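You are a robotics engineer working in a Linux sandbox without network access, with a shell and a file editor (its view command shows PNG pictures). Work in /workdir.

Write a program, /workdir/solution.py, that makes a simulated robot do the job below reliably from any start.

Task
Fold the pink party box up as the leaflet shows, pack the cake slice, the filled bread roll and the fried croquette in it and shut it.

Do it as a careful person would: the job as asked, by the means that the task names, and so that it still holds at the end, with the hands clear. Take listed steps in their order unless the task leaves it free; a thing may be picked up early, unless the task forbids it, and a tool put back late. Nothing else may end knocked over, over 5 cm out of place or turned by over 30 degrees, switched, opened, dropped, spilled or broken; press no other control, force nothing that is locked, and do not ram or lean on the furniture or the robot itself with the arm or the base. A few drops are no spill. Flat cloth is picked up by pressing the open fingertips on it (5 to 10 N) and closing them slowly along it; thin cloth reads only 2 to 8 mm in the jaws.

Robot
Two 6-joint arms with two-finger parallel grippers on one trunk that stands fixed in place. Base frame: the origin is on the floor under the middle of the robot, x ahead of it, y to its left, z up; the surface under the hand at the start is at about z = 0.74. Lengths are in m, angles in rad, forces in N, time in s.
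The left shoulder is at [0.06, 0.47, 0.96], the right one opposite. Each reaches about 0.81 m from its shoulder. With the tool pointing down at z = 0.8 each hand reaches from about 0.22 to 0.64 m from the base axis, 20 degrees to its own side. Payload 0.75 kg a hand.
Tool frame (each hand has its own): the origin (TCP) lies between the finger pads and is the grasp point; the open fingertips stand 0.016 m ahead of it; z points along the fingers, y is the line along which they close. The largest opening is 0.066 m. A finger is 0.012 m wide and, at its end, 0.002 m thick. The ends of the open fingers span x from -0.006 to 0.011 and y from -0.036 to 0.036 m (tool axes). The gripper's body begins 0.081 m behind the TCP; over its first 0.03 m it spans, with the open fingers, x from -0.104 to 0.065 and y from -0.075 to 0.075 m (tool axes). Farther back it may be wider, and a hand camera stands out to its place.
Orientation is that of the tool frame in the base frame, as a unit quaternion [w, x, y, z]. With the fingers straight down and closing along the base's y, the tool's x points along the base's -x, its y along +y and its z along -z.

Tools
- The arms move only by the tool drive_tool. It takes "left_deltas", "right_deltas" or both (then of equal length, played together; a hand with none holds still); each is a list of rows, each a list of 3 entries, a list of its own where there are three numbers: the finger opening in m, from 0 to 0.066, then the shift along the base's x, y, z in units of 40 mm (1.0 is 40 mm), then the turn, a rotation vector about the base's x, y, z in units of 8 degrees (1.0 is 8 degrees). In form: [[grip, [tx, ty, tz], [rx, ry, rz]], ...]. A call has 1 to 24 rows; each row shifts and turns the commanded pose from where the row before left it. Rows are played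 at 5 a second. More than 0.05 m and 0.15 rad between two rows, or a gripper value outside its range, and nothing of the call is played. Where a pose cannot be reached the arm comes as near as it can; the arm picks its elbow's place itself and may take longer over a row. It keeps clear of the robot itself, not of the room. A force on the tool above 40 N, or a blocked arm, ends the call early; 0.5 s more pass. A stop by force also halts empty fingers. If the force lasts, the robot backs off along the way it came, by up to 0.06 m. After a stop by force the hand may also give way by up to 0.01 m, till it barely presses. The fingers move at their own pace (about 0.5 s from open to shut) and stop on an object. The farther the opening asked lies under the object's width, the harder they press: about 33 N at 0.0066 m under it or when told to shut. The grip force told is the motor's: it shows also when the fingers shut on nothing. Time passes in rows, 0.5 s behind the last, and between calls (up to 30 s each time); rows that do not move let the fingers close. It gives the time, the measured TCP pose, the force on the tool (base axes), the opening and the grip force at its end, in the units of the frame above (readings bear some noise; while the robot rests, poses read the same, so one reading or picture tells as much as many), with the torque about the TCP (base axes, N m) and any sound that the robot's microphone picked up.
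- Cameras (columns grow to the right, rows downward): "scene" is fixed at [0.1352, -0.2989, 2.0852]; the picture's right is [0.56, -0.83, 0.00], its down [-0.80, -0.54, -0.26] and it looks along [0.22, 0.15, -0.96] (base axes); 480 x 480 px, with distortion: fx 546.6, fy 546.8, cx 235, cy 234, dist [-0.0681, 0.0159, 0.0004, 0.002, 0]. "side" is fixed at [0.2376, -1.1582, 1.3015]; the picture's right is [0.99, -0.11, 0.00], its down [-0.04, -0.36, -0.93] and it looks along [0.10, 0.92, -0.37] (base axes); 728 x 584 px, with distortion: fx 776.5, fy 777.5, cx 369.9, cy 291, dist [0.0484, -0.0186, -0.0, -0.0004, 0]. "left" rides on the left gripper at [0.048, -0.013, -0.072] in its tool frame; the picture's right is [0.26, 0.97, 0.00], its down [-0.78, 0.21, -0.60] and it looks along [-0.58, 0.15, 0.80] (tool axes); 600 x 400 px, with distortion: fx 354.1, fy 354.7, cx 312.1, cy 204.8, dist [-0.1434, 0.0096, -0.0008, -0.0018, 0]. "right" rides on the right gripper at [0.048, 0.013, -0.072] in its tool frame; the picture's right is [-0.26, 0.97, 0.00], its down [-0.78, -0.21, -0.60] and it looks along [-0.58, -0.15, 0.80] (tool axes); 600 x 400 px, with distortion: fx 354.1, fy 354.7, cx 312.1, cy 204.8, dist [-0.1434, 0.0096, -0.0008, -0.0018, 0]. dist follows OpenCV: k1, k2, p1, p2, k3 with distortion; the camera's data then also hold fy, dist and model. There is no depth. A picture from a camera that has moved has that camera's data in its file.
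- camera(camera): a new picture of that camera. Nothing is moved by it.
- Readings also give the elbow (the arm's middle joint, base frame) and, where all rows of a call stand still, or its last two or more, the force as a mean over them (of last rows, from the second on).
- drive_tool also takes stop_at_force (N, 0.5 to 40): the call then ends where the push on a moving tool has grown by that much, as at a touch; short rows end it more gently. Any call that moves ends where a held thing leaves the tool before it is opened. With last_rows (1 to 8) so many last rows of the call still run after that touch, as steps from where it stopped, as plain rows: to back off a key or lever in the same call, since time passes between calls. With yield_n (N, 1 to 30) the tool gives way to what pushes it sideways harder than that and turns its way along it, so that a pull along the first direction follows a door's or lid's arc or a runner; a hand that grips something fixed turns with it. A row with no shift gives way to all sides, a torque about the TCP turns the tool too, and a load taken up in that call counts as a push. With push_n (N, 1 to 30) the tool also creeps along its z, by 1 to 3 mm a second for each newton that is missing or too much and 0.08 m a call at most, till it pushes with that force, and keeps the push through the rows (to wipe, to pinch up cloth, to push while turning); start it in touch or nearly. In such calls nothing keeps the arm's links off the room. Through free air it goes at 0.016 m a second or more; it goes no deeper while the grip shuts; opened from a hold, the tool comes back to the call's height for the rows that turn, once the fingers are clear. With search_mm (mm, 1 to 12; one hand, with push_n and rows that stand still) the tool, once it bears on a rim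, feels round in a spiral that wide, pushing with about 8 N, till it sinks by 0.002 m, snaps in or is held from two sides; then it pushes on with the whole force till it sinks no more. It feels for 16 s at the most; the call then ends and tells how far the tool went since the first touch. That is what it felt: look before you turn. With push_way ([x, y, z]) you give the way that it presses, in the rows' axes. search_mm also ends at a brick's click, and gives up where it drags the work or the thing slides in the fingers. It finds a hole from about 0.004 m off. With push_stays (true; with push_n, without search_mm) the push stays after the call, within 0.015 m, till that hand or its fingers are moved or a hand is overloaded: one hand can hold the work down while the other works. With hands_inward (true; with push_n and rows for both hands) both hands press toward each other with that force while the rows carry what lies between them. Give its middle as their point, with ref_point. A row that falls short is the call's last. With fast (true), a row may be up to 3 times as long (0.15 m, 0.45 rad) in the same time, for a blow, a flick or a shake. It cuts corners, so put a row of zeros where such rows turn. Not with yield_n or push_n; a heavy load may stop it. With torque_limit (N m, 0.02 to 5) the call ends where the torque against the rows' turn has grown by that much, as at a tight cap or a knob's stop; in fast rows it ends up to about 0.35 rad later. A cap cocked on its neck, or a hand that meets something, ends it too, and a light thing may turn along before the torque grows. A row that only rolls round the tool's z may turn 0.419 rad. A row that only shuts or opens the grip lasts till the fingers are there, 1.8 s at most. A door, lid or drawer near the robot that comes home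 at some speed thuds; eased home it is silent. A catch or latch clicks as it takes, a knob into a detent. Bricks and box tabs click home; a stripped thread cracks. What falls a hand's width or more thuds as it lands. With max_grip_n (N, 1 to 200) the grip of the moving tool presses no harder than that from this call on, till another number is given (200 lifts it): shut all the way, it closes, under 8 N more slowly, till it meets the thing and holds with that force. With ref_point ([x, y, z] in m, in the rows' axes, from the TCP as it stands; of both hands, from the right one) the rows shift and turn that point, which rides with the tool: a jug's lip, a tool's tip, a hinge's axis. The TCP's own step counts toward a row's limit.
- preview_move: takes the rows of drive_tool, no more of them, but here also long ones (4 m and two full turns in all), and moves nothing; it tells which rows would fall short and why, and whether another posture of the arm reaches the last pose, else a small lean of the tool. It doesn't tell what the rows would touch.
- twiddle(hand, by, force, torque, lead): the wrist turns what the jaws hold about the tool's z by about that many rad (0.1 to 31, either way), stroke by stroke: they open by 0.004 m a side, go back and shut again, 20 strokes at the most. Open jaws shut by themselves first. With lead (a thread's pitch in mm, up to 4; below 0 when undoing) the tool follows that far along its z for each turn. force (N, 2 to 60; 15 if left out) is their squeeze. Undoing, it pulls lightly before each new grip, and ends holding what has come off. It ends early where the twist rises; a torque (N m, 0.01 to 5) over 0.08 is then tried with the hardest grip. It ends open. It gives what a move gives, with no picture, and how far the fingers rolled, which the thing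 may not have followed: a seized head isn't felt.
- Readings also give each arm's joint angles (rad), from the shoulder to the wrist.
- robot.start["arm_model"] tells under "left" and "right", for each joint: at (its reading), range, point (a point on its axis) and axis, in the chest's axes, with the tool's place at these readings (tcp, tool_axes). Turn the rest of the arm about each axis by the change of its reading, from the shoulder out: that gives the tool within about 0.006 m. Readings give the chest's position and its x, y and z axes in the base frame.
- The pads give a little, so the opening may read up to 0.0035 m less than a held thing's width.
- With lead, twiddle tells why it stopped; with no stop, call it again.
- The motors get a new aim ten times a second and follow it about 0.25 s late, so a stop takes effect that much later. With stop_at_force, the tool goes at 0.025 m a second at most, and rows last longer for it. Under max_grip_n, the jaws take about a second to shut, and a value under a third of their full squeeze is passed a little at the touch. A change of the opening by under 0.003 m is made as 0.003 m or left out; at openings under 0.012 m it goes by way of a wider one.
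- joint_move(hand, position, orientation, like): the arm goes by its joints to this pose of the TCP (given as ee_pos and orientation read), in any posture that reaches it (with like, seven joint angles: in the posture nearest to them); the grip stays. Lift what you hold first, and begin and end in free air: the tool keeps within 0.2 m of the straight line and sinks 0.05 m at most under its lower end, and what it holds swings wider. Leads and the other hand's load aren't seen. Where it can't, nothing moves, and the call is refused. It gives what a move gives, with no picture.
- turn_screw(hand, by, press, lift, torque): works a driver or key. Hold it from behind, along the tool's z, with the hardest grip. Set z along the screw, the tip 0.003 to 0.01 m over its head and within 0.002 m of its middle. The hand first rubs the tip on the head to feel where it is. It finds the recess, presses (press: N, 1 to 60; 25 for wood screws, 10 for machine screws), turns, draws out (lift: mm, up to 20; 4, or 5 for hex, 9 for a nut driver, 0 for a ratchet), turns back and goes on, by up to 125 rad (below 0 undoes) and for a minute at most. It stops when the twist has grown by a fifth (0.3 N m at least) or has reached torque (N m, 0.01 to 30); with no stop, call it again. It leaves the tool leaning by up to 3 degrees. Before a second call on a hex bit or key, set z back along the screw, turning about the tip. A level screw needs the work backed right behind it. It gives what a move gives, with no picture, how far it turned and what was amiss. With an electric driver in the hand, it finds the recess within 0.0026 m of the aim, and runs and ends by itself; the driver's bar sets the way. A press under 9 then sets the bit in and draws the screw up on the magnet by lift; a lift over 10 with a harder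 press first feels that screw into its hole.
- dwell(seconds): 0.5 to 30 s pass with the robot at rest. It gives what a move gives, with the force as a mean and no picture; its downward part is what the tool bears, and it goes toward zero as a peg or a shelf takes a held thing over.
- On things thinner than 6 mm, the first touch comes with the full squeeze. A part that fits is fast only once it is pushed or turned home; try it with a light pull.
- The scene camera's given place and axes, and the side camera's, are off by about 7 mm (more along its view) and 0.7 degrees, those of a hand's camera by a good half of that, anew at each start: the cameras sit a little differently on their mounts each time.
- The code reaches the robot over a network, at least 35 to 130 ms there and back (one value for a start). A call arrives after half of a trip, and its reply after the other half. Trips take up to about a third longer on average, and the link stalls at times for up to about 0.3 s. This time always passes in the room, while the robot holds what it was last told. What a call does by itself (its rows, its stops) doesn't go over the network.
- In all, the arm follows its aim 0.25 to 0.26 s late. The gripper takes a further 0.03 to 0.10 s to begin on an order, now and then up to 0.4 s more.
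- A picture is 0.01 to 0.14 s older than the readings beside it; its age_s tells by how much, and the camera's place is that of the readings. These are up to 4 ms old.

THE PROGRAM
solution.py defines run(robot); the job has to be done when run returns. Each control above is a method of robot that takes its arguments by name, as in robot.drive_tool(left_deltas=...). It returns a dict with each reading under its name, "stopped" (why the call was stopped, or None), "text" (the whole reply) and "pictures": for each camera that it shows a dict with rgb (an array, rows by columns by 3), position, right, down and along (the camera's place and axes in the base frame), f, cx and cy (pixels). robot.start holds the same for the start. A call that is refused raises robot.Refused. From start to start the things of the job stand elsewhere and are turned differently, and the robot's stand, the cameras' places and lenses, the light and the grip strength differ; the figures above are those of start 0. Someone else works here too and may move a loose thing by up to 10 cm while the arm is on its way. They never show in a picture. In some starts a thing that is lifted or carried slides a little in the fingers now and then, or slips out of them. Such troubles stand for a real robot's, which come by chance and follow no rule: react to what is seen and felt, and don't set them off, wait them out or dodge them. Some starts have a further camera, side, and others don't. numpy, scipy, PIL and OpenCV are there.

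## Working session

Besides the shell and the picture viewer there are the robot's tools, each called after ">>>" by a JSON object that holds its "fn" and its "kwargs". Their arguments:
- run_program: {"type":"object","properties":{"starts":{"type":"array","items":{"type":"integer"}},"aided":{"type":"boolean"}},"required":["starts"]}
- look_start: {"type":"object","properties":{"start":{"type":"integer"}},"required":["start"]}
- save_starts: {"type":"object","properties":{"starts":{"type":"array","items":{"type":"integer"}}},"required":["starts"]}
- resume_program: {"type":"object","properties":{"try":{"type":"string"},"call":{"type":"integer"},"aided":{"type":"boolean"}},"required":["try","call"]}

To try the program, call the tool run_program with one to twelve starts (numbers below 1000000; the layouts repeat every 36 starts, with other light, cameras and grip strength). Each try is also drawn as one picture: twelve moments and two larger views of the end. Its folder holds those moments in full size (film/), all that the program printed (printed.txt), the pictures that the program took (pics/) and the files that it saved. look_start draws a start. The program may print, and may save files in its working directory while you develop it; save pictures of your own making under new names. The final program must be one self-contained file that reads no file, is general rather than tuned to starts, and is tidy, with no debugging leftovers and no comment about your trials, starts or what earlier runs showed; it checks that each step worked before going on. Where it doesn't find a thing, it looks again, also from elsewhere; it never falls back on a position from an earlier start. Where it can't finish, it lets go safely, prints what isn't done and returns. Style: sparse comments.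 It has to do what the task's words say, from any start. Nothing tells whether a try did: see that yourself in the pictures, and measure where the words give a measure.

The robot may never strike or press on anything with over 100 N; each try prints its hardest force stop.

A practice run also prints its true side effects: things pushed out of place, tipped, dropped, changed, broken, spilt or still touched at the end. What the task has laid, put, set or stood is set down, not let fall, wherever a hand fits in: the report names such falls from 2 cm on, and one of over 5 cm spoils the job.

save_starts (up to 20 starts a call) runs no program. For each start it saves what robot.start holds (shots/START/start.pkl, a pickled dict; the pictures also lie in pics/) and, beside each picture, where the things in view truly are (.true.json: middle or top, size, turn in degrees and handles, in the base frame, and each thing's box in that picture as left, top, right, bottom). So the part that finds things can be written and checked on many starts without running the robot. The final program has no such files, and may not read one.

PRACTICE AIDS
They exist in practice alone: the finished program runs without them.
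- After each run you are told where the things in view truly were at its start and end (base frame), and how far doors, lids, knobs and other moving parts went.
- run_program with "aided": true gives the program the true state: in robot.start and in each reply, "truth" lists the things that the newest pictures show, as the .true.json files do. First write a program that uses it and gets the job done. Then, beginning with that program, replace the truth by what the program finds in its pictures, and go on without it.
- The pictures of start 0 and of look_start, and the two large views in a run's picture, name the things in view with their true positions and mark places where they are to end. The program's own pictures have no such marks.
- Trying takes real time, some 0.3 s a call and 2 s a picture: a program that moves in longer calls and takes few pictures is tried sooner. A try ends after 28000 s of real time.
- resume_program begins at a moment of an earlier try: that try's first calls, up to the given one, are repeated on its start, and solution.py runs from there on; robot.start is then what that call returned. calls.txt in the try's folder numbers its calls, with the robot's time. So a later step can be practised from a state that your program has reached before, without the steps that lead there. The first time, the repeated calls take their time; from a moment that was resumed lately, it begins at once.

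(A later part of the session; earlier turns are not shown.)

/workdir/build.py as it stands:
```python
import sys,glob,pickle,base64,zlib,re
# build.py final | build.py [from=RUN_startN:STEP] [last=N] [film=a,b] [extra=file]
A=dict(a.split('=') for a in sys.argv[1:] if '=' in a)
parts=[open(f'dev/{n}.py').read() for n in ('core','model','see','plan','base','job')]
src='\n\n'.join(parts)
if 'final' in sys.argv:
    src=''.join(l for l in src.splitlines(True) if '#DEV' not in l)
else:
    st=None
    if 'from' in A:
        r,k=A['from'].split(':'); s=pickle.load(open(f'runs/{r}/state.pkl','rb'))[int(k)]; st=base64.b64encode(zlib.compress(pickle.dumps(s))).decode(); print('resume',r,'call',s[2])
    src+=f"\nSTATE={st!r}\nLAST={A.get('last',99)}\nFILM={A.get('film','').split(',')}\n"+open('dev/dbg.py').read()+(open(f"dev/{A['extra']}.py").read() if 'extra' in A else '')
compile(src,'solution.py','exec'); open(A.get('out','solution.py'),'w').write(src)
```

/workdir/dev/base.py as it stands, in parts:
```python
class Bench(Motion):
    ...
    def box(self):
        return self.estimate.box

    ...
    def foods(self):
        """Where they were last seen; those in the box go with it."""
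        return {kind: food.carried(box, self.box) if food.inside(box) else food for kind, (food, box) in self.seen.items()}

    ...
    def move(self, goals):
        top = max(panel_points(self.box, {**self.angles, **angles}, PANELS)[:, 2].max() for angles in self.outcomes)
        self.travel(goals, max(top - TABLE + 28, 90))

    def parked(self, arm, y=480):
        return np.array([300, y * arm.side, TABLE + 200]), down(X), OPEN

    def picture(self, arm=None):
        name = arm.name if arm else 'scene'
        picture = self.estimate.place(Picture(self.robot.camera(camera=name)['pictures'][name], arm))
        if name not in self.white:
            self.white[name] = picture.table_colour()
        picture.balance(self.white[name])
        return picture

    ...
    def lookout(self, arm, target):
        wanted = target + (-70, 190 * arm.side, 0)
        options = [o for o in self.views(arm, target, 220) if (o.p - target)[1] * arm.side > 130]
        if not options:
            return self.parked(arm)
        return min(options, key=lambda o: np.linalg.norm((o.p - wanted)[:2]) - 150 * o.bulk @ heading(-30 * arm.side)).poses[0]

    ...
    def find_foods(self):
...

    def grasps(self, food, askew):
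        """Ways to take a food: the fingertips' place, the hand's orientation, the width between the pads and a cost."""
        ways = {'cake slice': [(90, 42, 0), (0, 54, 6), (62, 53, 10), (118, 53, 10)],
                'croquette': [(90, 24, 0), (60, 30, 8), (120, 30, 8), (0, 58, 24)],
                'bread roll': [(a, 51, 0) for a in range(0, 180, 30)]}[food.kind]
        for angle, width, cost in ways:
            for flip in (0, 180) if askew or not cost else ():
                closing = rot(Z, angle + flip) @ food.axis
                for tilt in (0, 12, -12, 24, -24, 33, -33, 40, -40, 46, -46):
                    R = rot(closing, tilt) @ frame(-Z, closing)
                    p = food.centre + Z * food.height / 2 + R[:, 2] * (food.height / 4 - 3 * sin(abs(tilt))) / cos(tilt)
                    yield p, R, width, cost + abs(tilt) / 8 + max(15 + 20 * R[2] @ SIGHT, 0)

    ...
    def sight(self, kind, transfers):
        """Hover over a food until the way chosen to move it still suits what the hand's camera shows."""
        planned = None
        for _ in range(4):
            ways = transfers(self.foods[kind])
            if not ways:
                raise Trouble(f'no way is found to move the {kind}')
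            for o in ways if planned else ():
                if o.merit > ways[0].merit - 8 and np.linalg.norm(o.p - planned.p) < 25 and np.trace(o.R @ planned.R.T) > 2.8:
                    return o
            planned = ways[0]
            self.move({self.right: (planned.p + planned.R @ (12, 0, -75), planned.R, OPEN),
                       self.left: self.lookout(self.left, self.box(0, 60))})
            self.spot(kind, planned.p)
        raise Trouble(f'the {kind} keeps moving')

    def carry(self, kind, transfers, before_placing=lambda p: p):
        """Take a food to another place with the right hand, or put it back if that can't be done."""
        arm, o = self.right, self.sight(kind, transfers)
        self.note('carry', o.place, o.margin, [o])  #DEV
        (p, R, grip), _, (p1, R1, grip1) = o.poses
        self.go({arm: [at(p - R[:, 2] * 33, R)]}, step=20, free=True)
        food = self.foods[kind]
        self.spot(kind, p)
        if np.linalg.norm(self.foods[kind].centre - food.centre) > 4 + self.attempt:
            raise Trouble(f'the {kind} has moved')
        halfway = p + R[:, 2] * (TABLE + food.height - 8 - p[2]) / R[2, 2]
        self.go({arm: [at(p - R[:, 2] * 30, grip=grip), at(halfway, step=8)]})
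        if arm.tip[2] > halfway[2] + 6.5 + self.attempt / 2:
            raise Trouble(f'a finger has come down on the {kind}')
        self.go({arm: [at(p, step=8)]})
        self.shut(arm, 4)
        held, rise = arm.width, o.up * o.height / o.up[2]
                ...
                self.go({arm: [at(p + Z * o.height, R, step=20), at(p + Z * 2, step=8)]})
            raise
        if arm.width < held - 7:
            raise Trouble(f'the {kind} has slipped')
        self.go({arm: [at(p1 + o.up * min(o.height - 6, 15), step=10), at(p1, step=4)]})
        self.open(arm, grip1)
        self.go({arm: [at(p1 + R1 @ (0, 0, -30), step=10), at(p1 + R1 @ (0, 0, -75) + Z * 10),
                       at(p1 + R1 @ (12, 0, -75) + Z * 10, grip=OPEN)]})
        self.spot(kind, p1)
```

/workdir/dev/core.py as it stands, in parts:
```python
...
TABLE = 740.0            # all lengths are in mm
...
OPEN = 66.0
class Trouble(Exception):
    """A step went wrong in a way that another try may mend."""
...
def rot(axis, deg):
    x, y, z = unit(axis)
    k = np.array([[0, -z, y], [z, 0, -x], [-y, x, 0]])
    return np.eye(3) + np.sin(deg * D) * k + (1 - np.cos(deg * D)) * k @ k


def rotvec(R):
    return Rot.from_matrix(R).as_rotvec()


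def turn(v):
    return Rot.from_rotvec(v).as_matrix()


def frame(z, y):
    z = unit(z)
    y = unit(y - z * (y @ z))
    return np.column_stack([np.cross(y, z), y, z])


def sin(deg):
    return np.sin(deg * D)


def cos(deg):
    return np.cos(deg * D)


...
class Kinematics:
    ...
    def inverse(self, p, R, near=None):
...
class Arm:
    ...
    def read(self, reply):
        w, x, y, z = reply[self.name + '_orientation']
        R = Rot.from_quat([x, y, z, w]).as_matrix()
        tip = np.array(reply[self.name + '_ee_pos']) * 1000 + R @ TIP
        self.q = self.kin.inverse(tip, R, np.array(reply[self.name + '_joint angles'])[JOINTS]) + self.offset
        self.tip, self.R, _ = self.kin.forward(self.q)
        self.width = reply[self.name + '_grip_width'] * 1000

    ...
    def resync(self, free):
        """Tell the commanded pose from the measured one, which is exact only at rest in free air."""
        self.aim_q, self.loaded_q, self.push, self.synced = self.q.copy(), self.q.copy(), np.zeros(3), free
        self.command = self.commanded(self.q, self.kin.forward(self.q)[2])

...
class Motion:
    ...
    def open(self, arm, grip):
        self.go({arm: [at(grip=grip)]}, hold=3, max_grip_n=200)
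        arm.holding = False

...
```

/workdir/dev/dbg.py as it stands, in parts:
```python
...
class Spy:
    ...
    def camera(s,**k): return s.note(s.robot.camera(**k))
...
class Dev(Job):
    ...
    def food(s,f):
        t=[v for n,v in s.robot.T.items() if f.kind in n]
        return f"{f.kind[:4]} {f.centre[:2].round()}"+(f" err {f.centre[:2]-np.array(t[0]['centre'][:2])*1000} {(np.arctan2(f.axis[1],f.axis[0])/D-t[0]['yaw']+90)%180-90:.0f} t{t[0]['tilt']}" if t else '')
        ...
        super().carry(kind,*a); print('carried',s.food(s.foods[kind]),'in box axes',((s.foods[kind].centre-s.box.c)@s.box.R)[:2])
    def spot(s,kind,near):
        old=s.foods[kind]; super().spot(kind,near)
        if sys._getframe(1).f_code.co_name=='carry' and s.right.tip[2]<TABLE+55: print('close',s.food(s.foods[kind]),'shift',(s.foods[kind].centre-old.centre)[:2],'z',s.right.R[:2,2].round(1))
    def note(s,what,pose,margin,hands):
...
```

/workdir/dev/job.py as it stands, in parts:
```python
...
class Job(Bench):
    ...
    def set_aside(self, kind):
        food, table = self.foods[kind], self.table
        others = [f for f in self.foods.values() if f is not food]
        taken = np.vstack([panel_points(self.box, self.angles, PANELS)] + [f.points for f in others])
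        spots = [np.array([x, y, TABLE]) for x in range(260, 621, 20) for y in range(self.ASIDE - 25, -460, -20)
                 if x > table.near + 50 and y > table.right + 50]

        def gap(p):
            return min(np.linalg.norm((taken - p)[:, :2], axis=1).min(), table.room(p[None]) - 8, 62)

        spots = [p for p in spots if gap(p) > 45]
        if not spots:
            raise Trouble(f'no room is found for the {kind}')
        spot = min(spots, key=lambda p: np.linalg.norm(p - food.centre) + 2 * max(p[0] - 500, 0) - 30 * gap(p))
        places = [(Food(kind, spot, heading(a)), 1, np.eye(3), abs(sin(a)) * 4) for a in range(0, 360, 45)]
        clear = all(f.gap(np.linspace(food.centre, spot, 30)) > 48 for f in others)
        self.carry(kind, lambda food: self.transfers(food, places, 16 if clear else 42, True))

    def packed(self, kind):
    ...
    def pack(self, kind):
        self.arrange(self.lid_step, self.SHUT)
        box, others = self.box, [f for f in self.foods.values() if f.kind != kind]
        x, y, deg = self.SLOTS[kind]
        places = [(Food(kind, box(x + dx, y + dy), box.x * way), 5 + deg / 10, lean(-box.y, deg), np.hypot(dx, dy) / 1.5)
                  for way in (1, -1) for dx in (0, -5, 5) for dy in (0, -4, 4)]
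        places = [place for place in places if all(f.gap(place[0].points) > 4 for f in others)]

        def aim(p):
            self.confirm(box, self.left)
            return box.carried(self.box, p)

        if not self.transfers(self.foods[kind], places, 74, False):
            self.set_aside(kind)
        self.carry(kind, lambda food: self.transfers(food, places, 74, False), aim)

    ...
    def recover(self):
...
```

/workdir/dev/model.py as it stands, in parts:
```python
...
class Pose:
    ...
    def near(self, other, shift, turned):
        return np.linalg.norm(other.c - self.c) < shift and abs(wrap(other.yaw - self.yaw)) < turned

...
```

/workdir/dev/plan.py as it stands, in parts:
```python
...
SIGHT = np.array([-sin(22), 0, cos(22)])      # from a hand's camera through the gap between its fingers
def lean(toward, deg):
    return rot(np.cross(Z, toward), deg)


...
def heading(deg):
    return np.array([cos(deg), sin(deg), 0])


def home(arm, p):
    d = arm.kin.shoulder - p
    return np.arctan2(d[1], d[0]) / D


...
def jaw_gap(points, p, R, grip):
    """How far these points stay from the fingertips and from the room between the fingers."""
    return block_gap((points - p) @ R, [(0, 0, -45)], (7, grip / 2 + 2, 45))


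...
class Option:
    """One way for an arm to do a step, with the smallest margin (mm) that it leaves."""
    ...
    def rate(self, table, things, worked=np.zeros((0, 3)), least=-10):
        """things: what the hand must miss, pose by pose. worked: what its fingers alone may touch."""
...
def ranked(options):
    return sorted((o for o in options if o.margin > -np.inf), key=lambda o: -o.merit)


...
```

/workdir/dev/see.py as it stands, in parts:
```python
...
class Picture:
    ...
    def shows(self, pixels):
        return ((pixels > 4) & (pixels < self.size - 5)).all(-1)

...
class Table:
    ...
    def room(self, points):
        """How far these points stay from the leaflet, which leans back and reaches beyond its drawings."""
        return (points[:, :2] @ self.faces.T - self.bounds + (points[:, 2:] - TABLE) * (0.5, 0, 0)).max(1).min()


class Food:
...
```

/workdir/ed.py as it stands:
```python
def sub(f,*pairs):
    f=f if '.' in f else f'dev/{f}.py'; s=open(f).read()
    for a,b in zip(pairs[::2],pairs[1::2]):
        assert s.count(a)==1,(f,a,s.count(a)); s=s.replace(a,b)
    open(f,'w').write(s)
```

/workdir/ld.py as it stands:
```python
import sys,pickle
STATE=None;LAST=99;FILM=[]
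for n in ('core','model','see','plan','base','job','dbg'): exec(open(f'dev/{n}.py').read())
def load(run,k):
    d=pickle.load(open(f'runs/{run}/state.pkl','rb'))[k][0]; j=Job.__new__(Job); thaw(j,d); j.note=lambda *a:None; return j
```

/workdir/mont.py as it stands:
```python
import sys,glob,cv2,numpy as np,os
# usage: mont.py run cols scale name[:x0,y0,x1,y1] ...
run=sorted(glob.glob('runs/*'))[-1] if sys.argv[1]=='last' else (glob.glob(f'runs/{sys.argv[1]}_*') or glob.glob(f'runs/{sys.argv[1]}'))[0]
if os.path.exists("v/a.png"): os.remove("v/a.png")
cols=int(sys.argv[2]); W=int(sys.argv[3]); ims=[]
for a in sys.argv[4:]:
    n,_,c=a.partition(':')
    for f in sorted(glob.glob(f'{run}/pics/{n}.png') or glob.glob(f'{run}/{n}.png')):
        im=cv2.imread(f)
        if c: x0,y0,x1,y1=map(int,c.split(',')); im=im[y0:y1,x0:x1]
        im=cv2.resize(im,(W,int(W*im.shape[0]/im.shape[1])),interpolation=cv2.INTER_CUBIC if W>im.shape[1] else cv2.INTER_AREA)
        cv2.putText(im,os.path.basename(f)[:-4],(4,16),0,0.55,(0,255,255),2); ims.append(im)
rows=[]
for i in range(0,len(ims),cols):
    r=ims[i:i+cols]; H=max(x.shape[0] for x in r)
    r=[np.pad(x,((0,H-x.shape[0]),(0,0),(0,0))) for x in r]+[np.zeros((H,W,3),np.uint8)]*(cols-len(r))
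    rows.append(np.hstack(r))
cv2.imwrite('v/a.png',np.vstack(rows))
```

View /workdir/v/a.png

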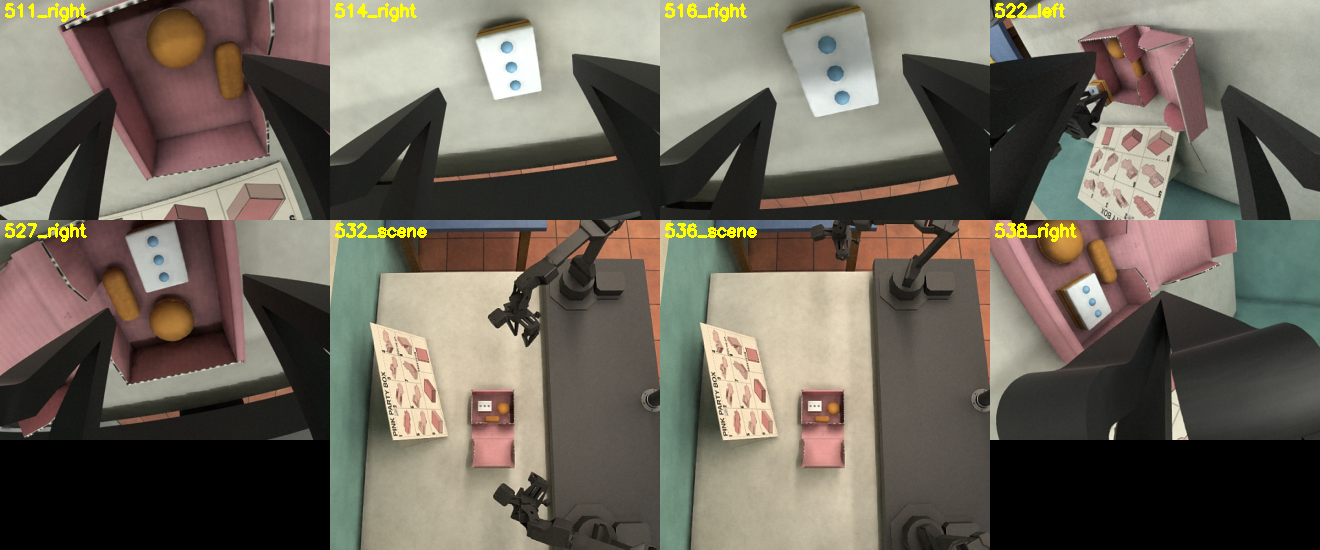

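```bash
cd /workdir && cat > /tmp/p.py <<'E'
import sys; sys.path.insert(0,'/workdir')
from ed import sub
s=open('dev/base.py').read()
a=s.index("    def grasps(self"); b=s.index("    def carry(self")
new='''    def grasps(self, food, daring):
        """Ways to take a food: squarely; if daring, askew too; if more so, with either hand and at full stretch."""
        ways = {'cake slice': [(90, 42, 0), (0, 54, 6), (62, 53, 10), (118, 53, 10)],
                'croquette': [(90, 24, 0), (60, 30, 8), (120, 30, 8), (0, 58, 24)],
                'bread roll': [(a, 51, 0) for a in range(0, 180, 30)]}[food.kind]
        stretches = product(self.arms, (0, 10, -10), (0, 14)) if daring > 1 else [(self.right, 0, 0)]
        for (arm, cant, short), (angle, width, cost), flip in product(stretches, ways, (0, 180)):
            closing = rot(Z, angle + flip) @ food.axis
            span = max(np.ptp(food.points @ closing), width)
            for tilt in (0, 12, -12, 24, -24, 33, -33, 40, -40, 46, -46) if daring or not cost else ():
                R = rot(closing, tilt) @ frame(-Z, closing)
                p = food.centre + Z * food.height / 2 + R[:, 2] * (food.height / 4 - 3 * sin(abs(tilt))) / cos(tilt)
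                pose = p + Z * abs(cant) * 0.3 - R[:, 2] * (short, short, 0), lean(closing, cant) @ R, min(span + 22, OPEN)
                yield Option(arm, [pose], cost + abs(tilt) / 8 + (abs(cant) + short) / 3 + max(15 + 20 * R[2] @ SIGHT, 0),
                             width=width, span=span)

    def transfers(self, food, places, height, daring=0):
        """Rated ways to take the food to one of these places: a Food, the floor's height, the hand's lean and a cost."""
        things, options = self.things(self.box, [food.kind]), []
        grasps = ranked(o.rate(self.table, [things], least=-2) for o in self.grasps(food, daring))
        for o, (place, floor, tilt, extra) in product(grasps, places):
            spin = tilt @ frame(Z, place.axis) @ frame(Z, o.R[:, 0] * [1, 1, 0] if food.kind == 'bread roll' else food.axis).T
            p1, angle = place.centre + spin @ (o.p - food.centre) + Z * floor, rotvec(spin)
            poses = [*o.poses, ((o.p + p1) / 2 + Z * height, turn(angle / 2) @ o.R, o.width),
                     (p1, spin @ o.R, min(o.span + 7, OPEN))]
            option = Option(o.arm, poses, o.cost + extra + np.linalg.norm(angle), width=o.width, height=height, up=tilt[:, 2],
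                            margin=min(jaw_gap(things, *pose) for pose in poses[::2]))
            option.place = place  #DEV
            options.append(option.rate(self.table, [things], least=-2))
        return ranked(options)

    def spot(self, arm, kind, near):
        """Look for a food near that point with the arm's camera."""
        found = [f for f in find_foods(self.picture(arm), self.table, near[:2], (70, 70), 1) if f.kind == kind]
        if not found:
            raise Trouble(f'the {kind} is not where it should be')
        self.seen[kind] = min(found, key=lambda f: np.linalg.norm(f.centre - near)), self.box

    def sight(self, kind, transfers):
        """Hover over a food until the way chosen to move it still suits what the hand's camera shows."""
        planned = None
        for _ in range(4):
            ways = transfers(self.foods[kind])
            if not ways:
                raise Trouble(f'no way is found to move the {kind}')
            for o in ways if planned else ():
                if o.merit > ways[0].merit - 8 and np.linalg.norm(o.p - planned.p) < 25 and np.trace(o.R @ planned.R.T) > 2.8:
                    return o
            planned = ways[0]
            self.move({self.right: self.parked(self.right), self.left: self.lookout(self.left, self.box(0, 60)),
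                       planned.arm: (planned.p + planned.R @ (12, 0, -75), planned.R, OPEN)})
            self.spot(planned.arm, kind, planned.p)
        raise Trouble(f'the {kind} keeps moving')

'''
open('dev/base.py','w').write(s[:a]+new+s[b:])
sub('base','''        """Take a food to another place with the right hand, or put it back if that can't be done."""
        arm, o = self.right, self.sight(kind, transfers)
''','''        """Take a food to another place, or put it back if that can't be done."""
        o = self.sight(kind, transfers)
''',"        (p, R, grip), _, (p1, R1, grip1) = o.poses","        arm, ((p, R, grip), _, (p1, R1, grip1)) = o.arm, o.poses",
"self.spot(kind, p)\n","self.spot(arm, kind, p)\n","self.spot(kind, p1)","self.spot(arm, kind, p1)",
"            for o in ways if planned else ():","            for o in (o for o in ways if planned and o.arm is planned.arm):")
sub('job',"        self.carry(kind, lambda food: self.transfers(food, places, 16 if clear else 42, True))\n",
'''        self.carry(kind, lambda food: self.transfers(food, places, 16 if clear else 42, 1) or self.fetches(food))

    def fetches(self, food):
        """Ways to bring a food that lies too far out nearer to the right shoulder."""
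        things, way = self.things(self.box, [food.kind]), home(self.right, food.centre)
        places = [Food(food.kind, food.centre + heading(way + a) * r, rot(Z, spin) @ food.axis)
                  for a in (-50, -25, 0, 25, 50) for r in (35, 70, 110) for spin in range(0, 360, 30)]
        places = [(f, 1, np.eye(3), max(np.linalg.norm((f.centre - self.right.kin.shoulder)[:2]) - 660, 0) / 2)
                  for f in places if f.gap(things) > 12 and self.table.room(f.points) > 0]
        return self.transfers(food, places, 42, 2)
''',"self.transfers(self.foods[kind], places, 74, False)","self.transfers(self.foods[kind], places, 74)","self.transfers(food, places, 74, False)","self.transfers(food, places, 74)")
sub('dbg',"""    def spot(s,kind,near):
        old=s.foods[kind]; super().spot(kind,near)
        if sys._getframe(1).f_code.co_name=='carry' and s.right.tip[2]<TABLE+55: print('close',s.food(s.foods[kind]),'shift',(s.foods[kind].centre-old.centre)[:2],'z',s.right.R[:2,2].round(1))""",
"""    def spot(s,arm,kind,near):
        old=s.foods[kind]; super().spot(arm,kind,near)
        if sys._getframe(1).f_code.co_name=='carry' and arm.tip[2]<TABLE+55: print('close',s.food(s.foods[kind]),'shift',(s.foods[kind].centre-old.centre)[:2],'z',arm.R[:2,2].round(1))""")
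E
python3 /tmp/p.py && cat > /tmp/r3.py <<'E'
exec(open('ld.py').read())
import time
for run,c,yaw in (('110_start150',(645,-26),-93),('110_start151',(603,8),168),('110_start150',(600,104),0)):
    j=load(run,1); kind='cake slice' if yaw else 'bread roll'
    f=Food(kind,np.array(c,float),heading(yaw)); j.seen[kind]=(f,j.box)
    for k,y in (('croquette',(500,-280)),): j.seen[k]=(Food(k,np.array(y,float),X),j.box)
    t=time.time(); W=j.fetches(f); print(run,len(W),round(time.time()-t,1))
    for o in W[:3]: print('  ',o.arm.name,round(o.margin),o.why,round(o.cost),(o.p-f.centre).round(),o.R[:,2].round(2),o.R[:,1].round(2),o.place.centre[:2].round())
E
python3 /tmp/r3.py; grep -n "camera" runs/109_start150/calls.txt | sed -n '18,40p' | tr '\n' ';'; echo;  grep -n "camera" runs/109_start151/calls.txt | sed -n '24,50p' | tr '\n' ';'
```

```text
110_start150 0 0.2
110_start151 556 4.4
   left 4 table 14 [-5.  1. 12.] [ 0.7 -0.3 -0.7] [-0.2 -1.   0.2] [494.  25.]
   left 4 table 14 [-5.  1. 12.] [ 0.7 -0.3 -0.7] [-0.2 -1.   0.2] [497. -23.]
   left 4 table 14 [-5.  1. 12.] [ 0.7 -0.3 -0.7] [-0.2 -1.   0.2] [550. -38.]
110_start150 5354 29.9
   left 17 j7 13 [ 2. -3.  9.] [ 0.3 -0.5 -0.8] [-0.9 -0.5 -0. ] [525.  24.]
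   left 20 j7 17 [ 3.  0. 12.] [ 0.5 -0.1 -0.8] [-0.  -1.   0.2] [525.  24.]
   left 17 j7 16 [ 1. -2. 11.] [ 0.3 -0.3 -0.9] [-0.8 -0.5 -0.2] [525.  24.]
44:44 107.7 s camera;47:47 115.0 s camera;50:50 122.8 s camera;52:52 124.6 s camera;61:61 139.1 s camera;65:65 147.1 s camera;66:66 147.2 s camera;67:67 147.3 s camera;70:70 154.8 s camera;73:73 162.5 s camera;74:74 162.6 s camera;75:75 162.7 s camera;78:78 170.0 s camera;81:81 177.8 s camera;82:82 177.9 s camera;83:83 178.0 s camera;86:86 185.5 s camera;89:89 193.1 s camera;90:90 193.2 s camera;91:91 193.3 s camera;94:94 200.6 s camera;97:97 208.3 s camera;98:98 208.4 s camera;
67:67 171.6 s camera;70:70 181.7 s camera;72:72 184.3 s camera;81:81 198.2 s camera;83:83 202.8 s camera;85:85 207.3 s camera;89:89 217.1 s camera;90:90 217.2 s camera;91:91 217.2 s camera;93:93 222.4 s camera;95:95 227.7 s camera;96:96 227.8 s camera;97:97 227.8 s camera;99:99 233.0 s camera;101:101 238.2 s camera;102:102 238.2 s camera;103:103 238.3 s camera;105:105 243.5 s camera;107:107 248.8 s camera;108:108 248.8 s camera;109:109 248.9 s camera;111:111 254.0 s camera;113:113 259.3 s camera;114:114 259.4 s camera;115:115 259.5 s camera;117:117 264.6 s camera;119:119 269.9 s camera;
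```

```bash
cd /workdir && cat > /tmp/r4.py <<'E'
exec(open('ld.py').read())
j=load('110_start150',1); kind='cake slice'
f=Food(kind,np.array((645,-26),float),heading(-93)); j.seen[kind]=(f,j.box)
j.seen['croquette']=(Food('croquette',np.array((500,-280),float),X),j.box)
things=j.things(j.box,[kind])
O=ranked(o.rate(j.table,[things],least=-20) for o in j.grasps(f,2)); O.sort(key=lambda o:-o.margin)
for o in O[:10]: print(o.arm.name,round(o.margin,1),o.why,o.width,(o.p-f.centre).round(),o.R[:,2].round(2),o.R[:,1].round(2),o.R[:,0].round(2),o.arm.kin.inverse(o.p,o.R)/D)
E
python3 /tmp/r4.py; python3 mont.py 109_start150 3 440 065_right 067_right 078_right
```

```text
right -2.6 j7 53 [-3. -4. 12.] [ 0.5  0.6 -0.7] [ 0.8 -0.5  0.2] [0.2 0.7 0.7] [ 33.6  67.8  45.8  30.1  23.5 127.1]
right -3.6 j7 53 [-3. -4. 12.] [ 0.5  0.6 -0.7] [-0.8  0.5 -0.2] [-0.2 -0.7 -0.7] [ 33.8  68.3  43.9  28.2  24.7 -50.6]
right -8.5 j7 53 [-2. -4. 12.] [ 0.5  0.5 -0.8] [ 0.8 -0.5  0.2] [0.3 0.7 0.6] [ 34.5  70.7  36.7  15.5  33.2 141.9]
right -8.7 j7 53 [ 3.  4. 12.] [ 0.5  0.6 -0.7] [ 0.8 -0.5  0.2] [0.2 0.7 0.7] [ 34.   70.9  39.4  26.2  26.3 131.6]
right -10.2 j7 53 [ 3.  4. 12.] [ 0.5  0.6 -0.7] [-0.8  0.5 -0.2] [-0.2 -0.7 -0.7] [ 34.2  71.6  37.1  24.4  27.7 -46.3]
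right -10.8 j7 53 [-3. -4.  9.] [ 0.4  0.6 -0.7] [ 0.9 -0.5 -0. ] [0.4 0.6 0.7] [ 31.3  71.9  37.5  37.   33.8 127.8]
right -10.8 j7 53 [-2. -4. 12.] [ 0.5  0.5 -0.8] [-0.8  0.5 -0.2] [-0.3 -0.7 -0.6] [ 34.7  71.9  33.5  14.4  35.1 -36.8]
right -12.6 j7 53 [-3. -4.  9.] [ 0.4  0.6 -0.7] [-0.9  0.5 -0. ] [-0.4 -0.6 -0.7] [ 31.5  72.8  34.8  35.2  35.1 -50. ]
right -16.6 j7 53 [ 2.  4. 12.] [ 0.5  0.5 -0.8] [ 0.8 -0.5  0.2] [0.3 0.7 0.6] [ 34.9  74.8  28.3  13.6  37.3 144.3]
right -19.4 j7 53 [3. 4. 9.] [ 0.4  0.6 -0.7] [ 0.9 -0.5 -0. ] [0.4 0.6 0.7] [ 31.7  76.2  28.6  33.   37.3 133. ]
```

View /workdir/v/a.png

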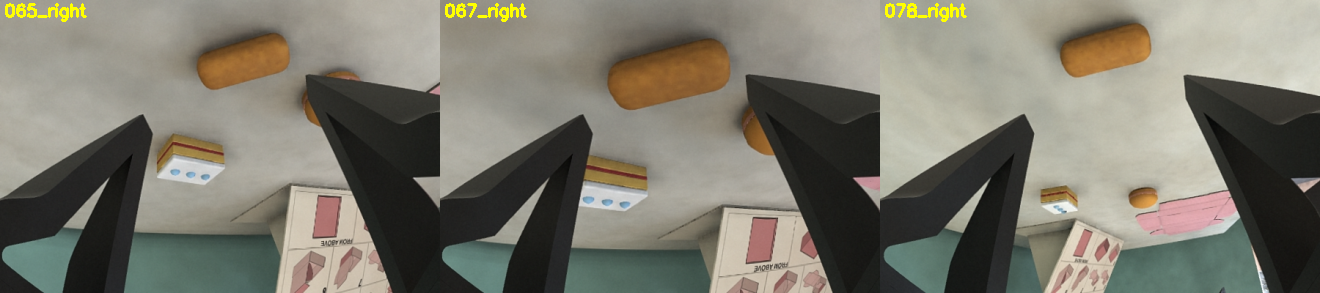

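```bash
cd /workdir && python3 - <<'E'
import sys; sys.path.insert(0,'/workdir')
from ed import sub
sub('base',"(0, 10, -10), (0, 14))","(0, 10, -10), (0, 12, 22))","in product(grasps, places):","in product(grasps[:90], places):")
sub('job',"for r in (35, 70, 110) for spin in range(0, 360, 30)]","for r in (45, 100) for spin in range(0, 360, 45)]")
E
cat > dev/e23.py <<'E'
_thaw=thaw; _run=run
def run(robot):
    global thaw
    def thaw(j,s):
        _thaw(j,s)
        for a in j.arms: a.read(robot.start); a.resync(True); a.grip=66
        real=j.see_through
        def st(*a):
            j.see_through=real; j.recover(); return real(*a)
        j.see_through=st
    _run(robot)
E
python3 /tmp/r3.py; sed -n '62,65p' runs/109_start150/calls.txt; sed -n 84,90p runs/109_start151/calls.txt; python3 build.py from=110_start150:1 last=2 extra=e23
```

```text
110_start150 30 0.3
   right 0 j7 26 [-6. -9. 12.] [ 0.5  0.6 -0.7] [ 0.8 -0.5  0.2] [565. -86.]
   right 0 j7 26 [-6. -9. 12.] [ 0.5  0.6 -0.7] [ 0.8 -0.5  0.2] [ 598. -114.]
   right 0 j7 27 [-6. -9. 12.] [ 0.5  0.6 -0.7] [ 0.8 -0.5  0.2] [547. -47.]
110_start151 481 2.8
   left 4 table 13 [-4.  1. 12.] [ 0.7 -0.3 -0.7] [-0.2 -1.   0.2] [507. -20.]
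   left 5 j7 16 [-10.   2.  12.] [ 0.6 -0.3 -0.8] [-0.2 -1.   0.2] [507. -20.]
   left 1 j7 9 [ 5. -1. 12.] [ 0.7 -0.3 -0.7] [-0.2 -1.   0.2] [507. -20.]
110_start150 1465 8.3
   left 20 j7 22 [ 3.  0. 12.] [ 0.5 -0.1 -0.8] [-0.  -1.   0.2] [531.  31.]
   left 19 j7 22 [ 3. -2. 12.] [ 0.5 -0.1 -0.8] [-0.5 -0.8 -0.2] [531.  31.]
   left 17 j7 21 [ 1. -2. 11.] [ 0.3 -0.3 -0.9] [-0.8 -0.5 -0.2] [531.  31.]
62 140.3 s drive_tool
63 143.9 s drive_tool
64 147.1 s drive_tool
65 147.1 s camera
84 207.2 s drive_tool
85 207.3 s camera
86 208.5 s drive_tool
87 212.9 s drive_tool
88 217.0 s drive_tool
89 217.1 s camera
90 217.2 s camera
resume 110_start150 call 32
```

>>> {"fn": "resume_program", "kwargs": {"try": "109_start150", "call": 69, "aided": true}}

```text
start 150: the program ran to its end; ended at 250 s after 50 calls; force stops 0; side effects: none; picture: runs/111_start150/film.png
truly, at the start (base frame, m): pink party box middle [0.425, 0.331, 0.741], turned -1.0 degrees; cake slice middle [0.605, -0.09, 0.754], turned -89.0 degrees; pink party box inside top [0.425, 0.332, 0.743], turned -1.0 degrees; filled bread roll middle [0.52, 0.044, 0.754], turned 4.0 degrees; fried croquette middle [0.521, -0.044, 0.75], turned 136.0 degrees; pink party box left front ear middle [0.313, 0.24, 0.741], turned to -0.0 degrees (shut 90.0, open 0.0); pink party box wall top middle [0.422, 0.202, 0.741], turned to -0.0 degrees (shut 90.0, open 0.0); pink party box front wall middle [0.423, 0.235, 0.741], turned to -0.0 degrees (shut 90.0, open 0.0); pink party box inner wall middle [0.422, 0.17, 0.741], turned to -0.0 degrees (shut 90.0, open 0.0); pink party box left side middle [0.314, 0.333, 0.741], turned to -0.0 degrees (shut 90.0, open 0.0); pink party box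 right front ear middle [0.534, 0.236, 0.741], turned to -0.0 degrees (shut 90.0, open 0.0); pink party box right side middle [0.536, 0.328, 0.741], turned to -0.0 degrees (shut 90.0, open 0.0); pink party box left back ear middle [0.316, 0.425, 0.741], turned to 0.0 degrees (shut 90.0, open 0.0); pink party box back wall middle [0.427, 0.426, 0.741], turned to -0.0 degrees (shut 90.0, open 0.0); pink party box right back ear middle [0.537, 0.421, 0.741], turned to 0.0 degrees (shut 90.0, open 0.0); pink party box left lid wing middle [0.33, 0.522, 0.741], turned to 0.0 degrees (shut 90.0, open 0.0)
truly, at the end (base frame, m): pink party box middle [0.425, 0.331, 0.741], turned -1.0 degrees; cake slice middle [0.402, -0.278, 0.754], turned 0.0 degrees; pink party box inside top [0.425, 0.332, 0.743], turned -1.0 degrees; filled bread roll middle [0.308, -0.275, 0.754], turned 126.0 degrees; fried croquette middle [0.502, -0.283, 0.75], turned 179.0 degrees; pink party box left lid wing middle [0.33, 0.522, 0.741], turned to 0.0 degrees (shut 90.0, open 0.0); pink party box lid flap middle [0.43, 0.603, 0.741], turned to -0.0 degrees (shut 90.0, open 0.0); pink party box lid middle [0.429, 0.517, 0.741], turned to -0.0 degrees (shut 90.0, open 0.0); pink party box left back ear middle [0.316, 0.425, 0.741], turned to 0.0 degrees (shut 90.0, open 0.0); pink party box back wall middle [0.427, 0.426, 0.741], turned to -0.0 degrees (shut 90.0, open 0.0); pink party box right lid wing middle [0.527, 0.518, 0.741], turned to 0.0 degrees (shut 90.0, open 0.0); pink party box left side middle [0.314, 0.333, 0.741], turned to -0.0 degrees (shut 90.0, open 0.0); pink party box right back ear middle [0.537, 0.421, 0.741], turned to 0.0 degrees (shut 90.0, open 0.0); pink party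 box right side middle [0.536, 0.328, 0.741], turned to -0.0 degrees (shut 90.0, open 0.0)
truly, parts that move: pink party box left front ear turns from 90 (shut) to 0 (open) degrees: -0 at the start, -0 to -0 on the way, -0 at the end; pink party box wall top turns from 90 (shut) to 0 (open) degrees: -0 at the start, -0 to -0 on the way, -0 at the end; pink party box front wall turns from 90 (shut) to 0 (open) degrees: -0 at the start, -0 to -0 on the way, -0 at the end; pink party box inner wall turns from 90 (shut) to 0 (open) degrees: -0 at the start, -0 to -0 on the way, -0 at the end; pink party box left side turns from 90 (shut) to 0 (open) degrees: -0 at the start, -0 to -0 on the way, -0 at the end; pink party box right front ear turns from 90 (shut) to 0 (open) degrees: -0 at the start, -0 to -0 on the way, -0 at the end; pink party box right side turns from 90 (shut) to 0 (open) degrees: -0 at the start, -0 to -0 on the way, -0 at the end; pink party box left back ear turns from 90 (shut) to 0 (open) degrees: 0 at the start, 0 to 0 on the way, 0 at the end
1 DONE at call 82 cpu 5
```

```bash
cd /workdir && cut -c1-180 runs/111_start150/log.txt; python3 build.py from=110_start151:1 last=2 extra=e23
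```

```text
=== step 1 clear the table from call 32 cpu 0
#37 inspect 548/0 at 431,333,-1 err [ 6.   1.6 -0.4] | box=425,331,-1
table 242.0 -400.0 foods cake [649. -25.] err [3.7 0.6] -0 t0 brea [524.  45.] err [4.1 0.8] -4 t0 croq [ 503. -279.] err [1.2 3.9] 1 t0
grasp cake [640. -27.] err [-4.7 -1. ] 0 t0
carry [561. -88.] m=3 r:3(j7) c=26 z=[0.5 0.6] b=[-0.2 -0.7] 0
  #44 carry r:e=[3 3 6] F=[-9 -5  3] g=65 |
close cake [640. -26.] err [-5.4 -0.1] 0 t0 shift [-0.7  0.9] z [0.5 0.6]
  #46 carry r:e=[1 1 2] F=[-10  -6   3] g=65 |
  #47 carry r:e=[2 1 2] F=[-11  -6   3] g=65 |
  #48 shut r:e=[2 3 3] F=[-9 -6  4] g=38 |
  #49 carry r:e=[2 2 2] F=[ 7  4 -6] g=37 |
  #50 carry r:e=[ 0  0 -1] F=[-1  0  1] g=37 |
  #51 carry r:e=[2 3 4] F=[-5 -3  5] g=37 |
  #52 open r:e=[3 3 4] F=[-2 -2  4] g=66 |
  #53 carry r:e=[-1  4  2] F=[ 1  0 -4] g=66 |
carried cake [563. -82.] err [-8.2 -0.9] 0 t0 in box axes [ 141.6 -411.2]
grasp cake [568. -83.] err [-2.6 -2.2] -1 t0
carry [ 400. -280.] m=18 r:18(j7) c=5 z=[0.2 0.3] b=[-0.5 -0.8] 0
  #58 carry r:e=[3 0 3] F=[-9 -6  2] g=66 |
close cake [568. -82.] err [-2.9 -1.2] -0 t0 shift [-0.3  1. ] z [0.2 0.3]
  #60 carry r:e=[0 2 2] F=[-10  -6   2] g=66 |
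  #61 carry r:e=[1 2 2] F=[-9 -8  2] g=66 |
  #62 shut r:e=[2 4 2] F=[-4 -4  2] g=36 |
  #63 carry r:e=[-1  2 -3] F=[ 6  4 -5] g=36 |
  #64 carry r:e=[0 1 0] F=[-2  0  2] g=36 |
  #65 carry r:e=[-1 -1  1] F=[-6 -3  2] g=36 |
  #66 open r:e=[0 0 0] F=[-5 -2  3] g=49 |
  #67 carry r:e=[ 0  0 -2] F=[ 9  4 -3] g=66 |
carried cake [ 403. -283.] err [ 0.8 -4.9] 0 t0 in box axes [ -13.6 -615.9]
grasp brea [519.  48.] err [-1.5  3.6] -4 t0
carry [ 300. -280.] m=10 r:10(j7) c=7 z=[0.3 0.6] b=[-0.4 -0.7] 0
  #72 carry r:e=[4 2 6] F=[-7 -8  2] g=66 |
close brea [518.  49.] err [-2.2  4.7] -4 t0 shift [-0.7  1. ] z [0.3 0.6]
  #74 carry r:e=[2 1 3] F=[-7 -9  3] g=66 |
  #75 carry r:e=[2 1 3] F=[-8 -8  3] g=66 |
  #76 shut r:e=[2 3 4] F=[-1 -2  2] g=45 |
  #77 carry r:e=[-2  0 -4] F=[ 6  2 -4] g=45 |
  #78 carry r:e=[1 0 0] F=[-5 -2  3] g=45 |
  #79 carry r:e=[1 0 1] F=[-4 -2  2] g=45 |
  #80 open r:e=[1 0 1] F=[-4 -2  3] g=58 |
  #81 carry r:e=[-1 -1 -1] F=[ 7  3 -3] g=66 |
carried brea [ 308. -281.] err [ 0.3 -5.9] 54 t0 in box axes [-108.1 -616.2]
DONE at call 82
resume 110_start151 call 54
```

>>> {"fn": "resume_program", "kwargs": {"try": "109_start151", "call": 88, "aided": true}}

```text
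start 151: the program ran to its end; ended at 343 s after 59 calls; force stops 0; side effects: none; picture: runs/112_start151/film.png
truly, at the start (base frame, m): pink party box middle [0.395, 0.074, 0.741], turned -41.0 degrees; cake slice middle [0.608, -0.083, 0.754], turned 167.0 degrees; pink party box inside top [0.396, 0.076, 0.743], turned -41.0 degrees; filled bread roll middle [0.376, -0.224, 0.754], turned 155.0 degrees; fried croquette middle [0.498, -0.189, 0.75], turned -14.0 degrees; pink party box left side middle [0.312, 0.147, 0.741], turned to -0.0 degrees (shut 90.0, open 0.0); pink party box front wall middle [0.333, 0.002, 0.741], turned to -0.0 degrees (shut 90.0, open 0.0); pink party box left front ear middle [0.251, 0.077, 0.741], turned to -0.0 degrees (shut 90.0, open 0.0); pink party box wall top middle [0.311, -0.022, 0.741], turned to -0.0 degrees (shut 90.0, open 0.0); pink party box left back ear middle [0.372, 0.217, 0.741], turned to 0.0 degrees (shut 90.0, open 0.0); pink party box back wall middle [0.458, 0.147, 0.741], turned to -0.0 degrees (shut 90.0, open 0.0); pink party box inner wall middle [0.291, -0.047, 0.741], turned to -0.0 degrees (shut 90.0, open 0.0); pink party box right front ear middle [0.418, -0.068, 0.741], turned to -0.0 degrees (shut 90.0, open 0.0); pink party box right side middle [0.479, 0.002, 0.741], turned to -0.0 degrees (shut 90.0, open 0.0); pink party box right back ear middle [0.539, 0.072, 0.741], turned to 0.0 degrees (shut 90.0, open 0.0); pink party box lid middle [0.517, 0.215, 0.741], turned to -0.0 degrees (shut 90.0, open 0.0)
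truly, at the end (base frame, m): pink party box middle [0.414, 0.067, 0.742], turned -41.0 degrees; cake slice middle [0.49, -0.353, 0.754], turned -172.0 degrees; pink party box inside top [0.415, 0.068, 0.743], turned -41.0 degrees; filled bread roll middle [0.375, -0.28, 0.754], turned 155.0 degrees; fried croquette middle [0.494, -0.28, 0.75], turned 1.0 degrees; pink party box left lid wing middle [0.462, 0.275, 0.742], turned to 0.0 degrees (shut 90.0, open 0.0); pink party box left back ear middle [0.39, 0.209, 0.742], turned to 0.0 degrees (shut 90.0, open 0.0); pink party box left side middle [0.33, 0.139, 0.742], turned to 0.0 degrees (shut 90.0, open 0.0); pink party box lid middle [0.535, 0.208, 0.742], turned to 0.0 degrees (shut 90.0, open 0.0); pink party box right front ear middle [0.438, -0.075, 0.742], turned to 0.0 degrees (shut 90.0, open 0.0); pink party box back wall middle [0.476, 0.14, 0.742], turned to 0.0 degrees (shut 90.0, open 0.0); pink party box lid flap middle [0.591, 0.274, 0.742], turned to -0.0 degrees (shut 90.0, open 0.0); pink party box left front ear middle [0.27, 0.068, 0.742], turned to 0.0 degrees (shut 90.0, open 0.0); pink party box inner wall middle [0.31, -0.055, 0.742], turned to 0.0 degrees (shut 90.0, open 0.0); pink party box right side middle [0.498, -0.005, 0.742], turned to -0.0 degrees (shut 90.0, open 0.0); pink party box right lid wing middle [0.612, 0.147, 0.742], turned to 0.0 degrees (shut 90.0, open 0.0)
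truly, parts that move: pink party box left side turns from 90 (shut) to 0 (open) degrees: -0 at the start, -0 to -0 on the way, 0 at the end; pink party box front wall turns from 90 (shut) to 0 (open) degrees: -0 at the start, -0 to -0 on the way, -0 at the end; pink party box left front ear turns from 90 (shut) to 0 (open) degrees: -0 at the start, -0 to -0 on the way, 0 at the end; pink party box wall top turns from 90 (shut) to 0 (open) degrees: -0 at the start, -0 to -0 on the way, 0 at the end; pink party box left back ear turns from 90 (shut) to 0 (open) degrees: 0 at the start, 0 to 0 on the way, 0 at the end; pink party box back wall turns from 90 (shut) to 0 (open) degrees: -0 at the start, -0 to -0 on the way, 0 at the end; pink party box inner wall turns from 90 (shut) to 0 (open) degrees: -0 at the start, -0 to -0 on the way, 0 at the end; pink party box right front ear turns from 90 (shut) to 0 (open) degrees: -0 at the start, -0 to -0 on the way, 0 at the end
1 trying again: stopped in row 5 (left hand): the held thing left the to
1 trying again: the cake slice has slipped
1 DONE at call 113 cpu 16
```

```bash
cd /workdir && cut -c1-220 runs/112_start151/log.txt; ls runs/112_start151/pics | grep png | tr '\n' ' '
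```

```text
=== step 1 clear the table from call 54 cpu 1
#58 inspect 527/0 at 399,78,-41 err [3.9 3.5 0.4] | box=395,74,-41
table 238.0 -500.0 foods cake [607.  11.] err [4.4 2.7] 1 t0 brea [ 381. -278.] err [6.1 2. ] 25 t0 croq [ 500. -277.] err [6.1 3.4] 0 t0
grasp cake [606.  11.] err [3.5 3.2] 1 t0
carry [511. -17.] m=4 l:4(table) c=13 z=[ 0.7 -0.3] b=[-0.7  0. ] 0
  #64 carry l:e=[5 1 6] F=[-7  7  4] g=66 |
close cake [606.  12.] err [3.4 3.5] 1 t0 shift [-0.   0.3] z [ 0.7 -0.3]
  #66 carry l:e=[5 1 3] F=[-9  8  4] g=66 |
  #67 carry l:e=[5 1 3] F=[-8  8  4] g=66 |
  #68 shut l:e=[6 1 4] F=[-6  5  4] g=40 |
#69 !! stopped in row 5 (left hand): the held thing left the tool; the commanded pose is now the measured one
trying again: stopped in row 5 (left hand): the held thing left the tool; the commanded pose is now the measured one
  #70 open l:e=[ 0 -2  0] F=[ 0 -2 -1] g=38 |
  #71 let_go l:e=[  1  -1 -11] F=[ 8 -8 -3] g=38 |
  #72 let_go l:e=[  1   0 -11] F=[ 7 -8 -4] g=38 |
#77 inspect 514/0 at 399,78,-41 err [3.9 3.5 0.4] |
table 238.0 -500.0 foods cake [609.  15.] err [2.  2.8] 1 t0 brea [ 381. -278.] err [6.1 2. ] 25 t0 croq [ 500. -277.] err [6.2 3.5] 1 t0
grasp cake [610.  15.] err [2.9 2.8] -0 t0
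carry [514. -13.] m=3 l:3(j7) c=16 z=[ 0.6 -0.4] b=[-0.6  0.4] 0
  #83 carry l:e=[ 0  9 -2] F=[-6  6  5] g=66 |
close cake [610.  15.] err [3.1 3. ] -0 t0 shift [0.2 0.2] z [ 0.7 -0.4]
  #85 carry l:e=[-3  9 -9] F=[-7  7  7] g=66 | box=397,73,-41
  #86 carry l:e=[0 5 6] F=[-9  7 17] g=66 | box=409,65,-41
  #87 shut l:e=[2 4 7] F=[-4  3 13] g=43 | box=410,64,-41
  #88 carry l:e=[ -1   9 -11] F=[ 6 -7 -6] g=34 | box=410,65,-41
  #89 carry l:e=[  3  13 -11] F=[-5  6  5] g=35 |
trying again: the cake slice has slipped
  #90 open l:e=[ 5 13 -9] F=[-4  4  3] g=57 |
  #91 let_go l:e=[ 9 11 -3] F=[ 6 -6 -4] g=57 |
  #92 let_go l:e=[ 9 11 -2] F=[ 5 -6 -4] g=57 |
#97 inspect 512/15 at 413,68,-41 err [ 3.2  3.3 -0.1] |
table 238.0 -500.0 foods cake [541. -11.] err [4.1 2.8] -1 t4 brea [ 381. -278.] err [6.1 2.1] 25 t0 croq [ 500. -276.] err [6.1 3.7] 0 t0
grasp cake [542. -12.] err [5.  1.7] -1 t4
carry [ 500. -360.] m=15 r:15(j7) c=11 z=[0.2 0.5] b=[-0.4 -0.7] 0
  #103 carry r:e=[-2 -3 -6] F=[-8 -7  1] g=66 |
close cake [542. -13.] err [5.1 1. ] -1 t4 shift [ 0.1 -0.7] z [0.3 0.5]
  #105 carry r:e=[-3 -4 -8] F=[-9 -7  4] g=66 |
  #106 carry r:e=[ 0 -4 -4] F=[-8 -8  5] g=66 | box=412,67,-41
  #107 shut r:e=[-1  1 -3] F=[2 2 3] g=47 | box=414,67,-41
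  #108 carry r:e=[-10  -6 -11] F=[-1 -1 -4] g=47 |
  #109 carry r:e=[-7  0 -5] F=[-6 -1  2] g=47 |
  #110 carry r:e=[-4  2 -3] F=[-6  0  2] g=47 |
  #111 open r:e=[-3  1 -3] F=[-5  0  2] g=61 |
  #112 carry r:e=[-4 -1 -2] F=[ 7  0 -4] g=66 |
carried cake [ 498. -354.] err [ 7.9 -0.8] 0 t0 in box axes [ 341.4 -262.4]
DONE at call 113
115_scene.png 116_left.png 117_right.png 119_scene.png 123_left.png 125_left.png 136_scene.png 137_left.png 138_right.png 140_scene.png 143_left.png 146_left.png 158_scene.png 159_left.png 160_right.png 162_scene.png 165_right.png 167_right.png 177_right.png 
```

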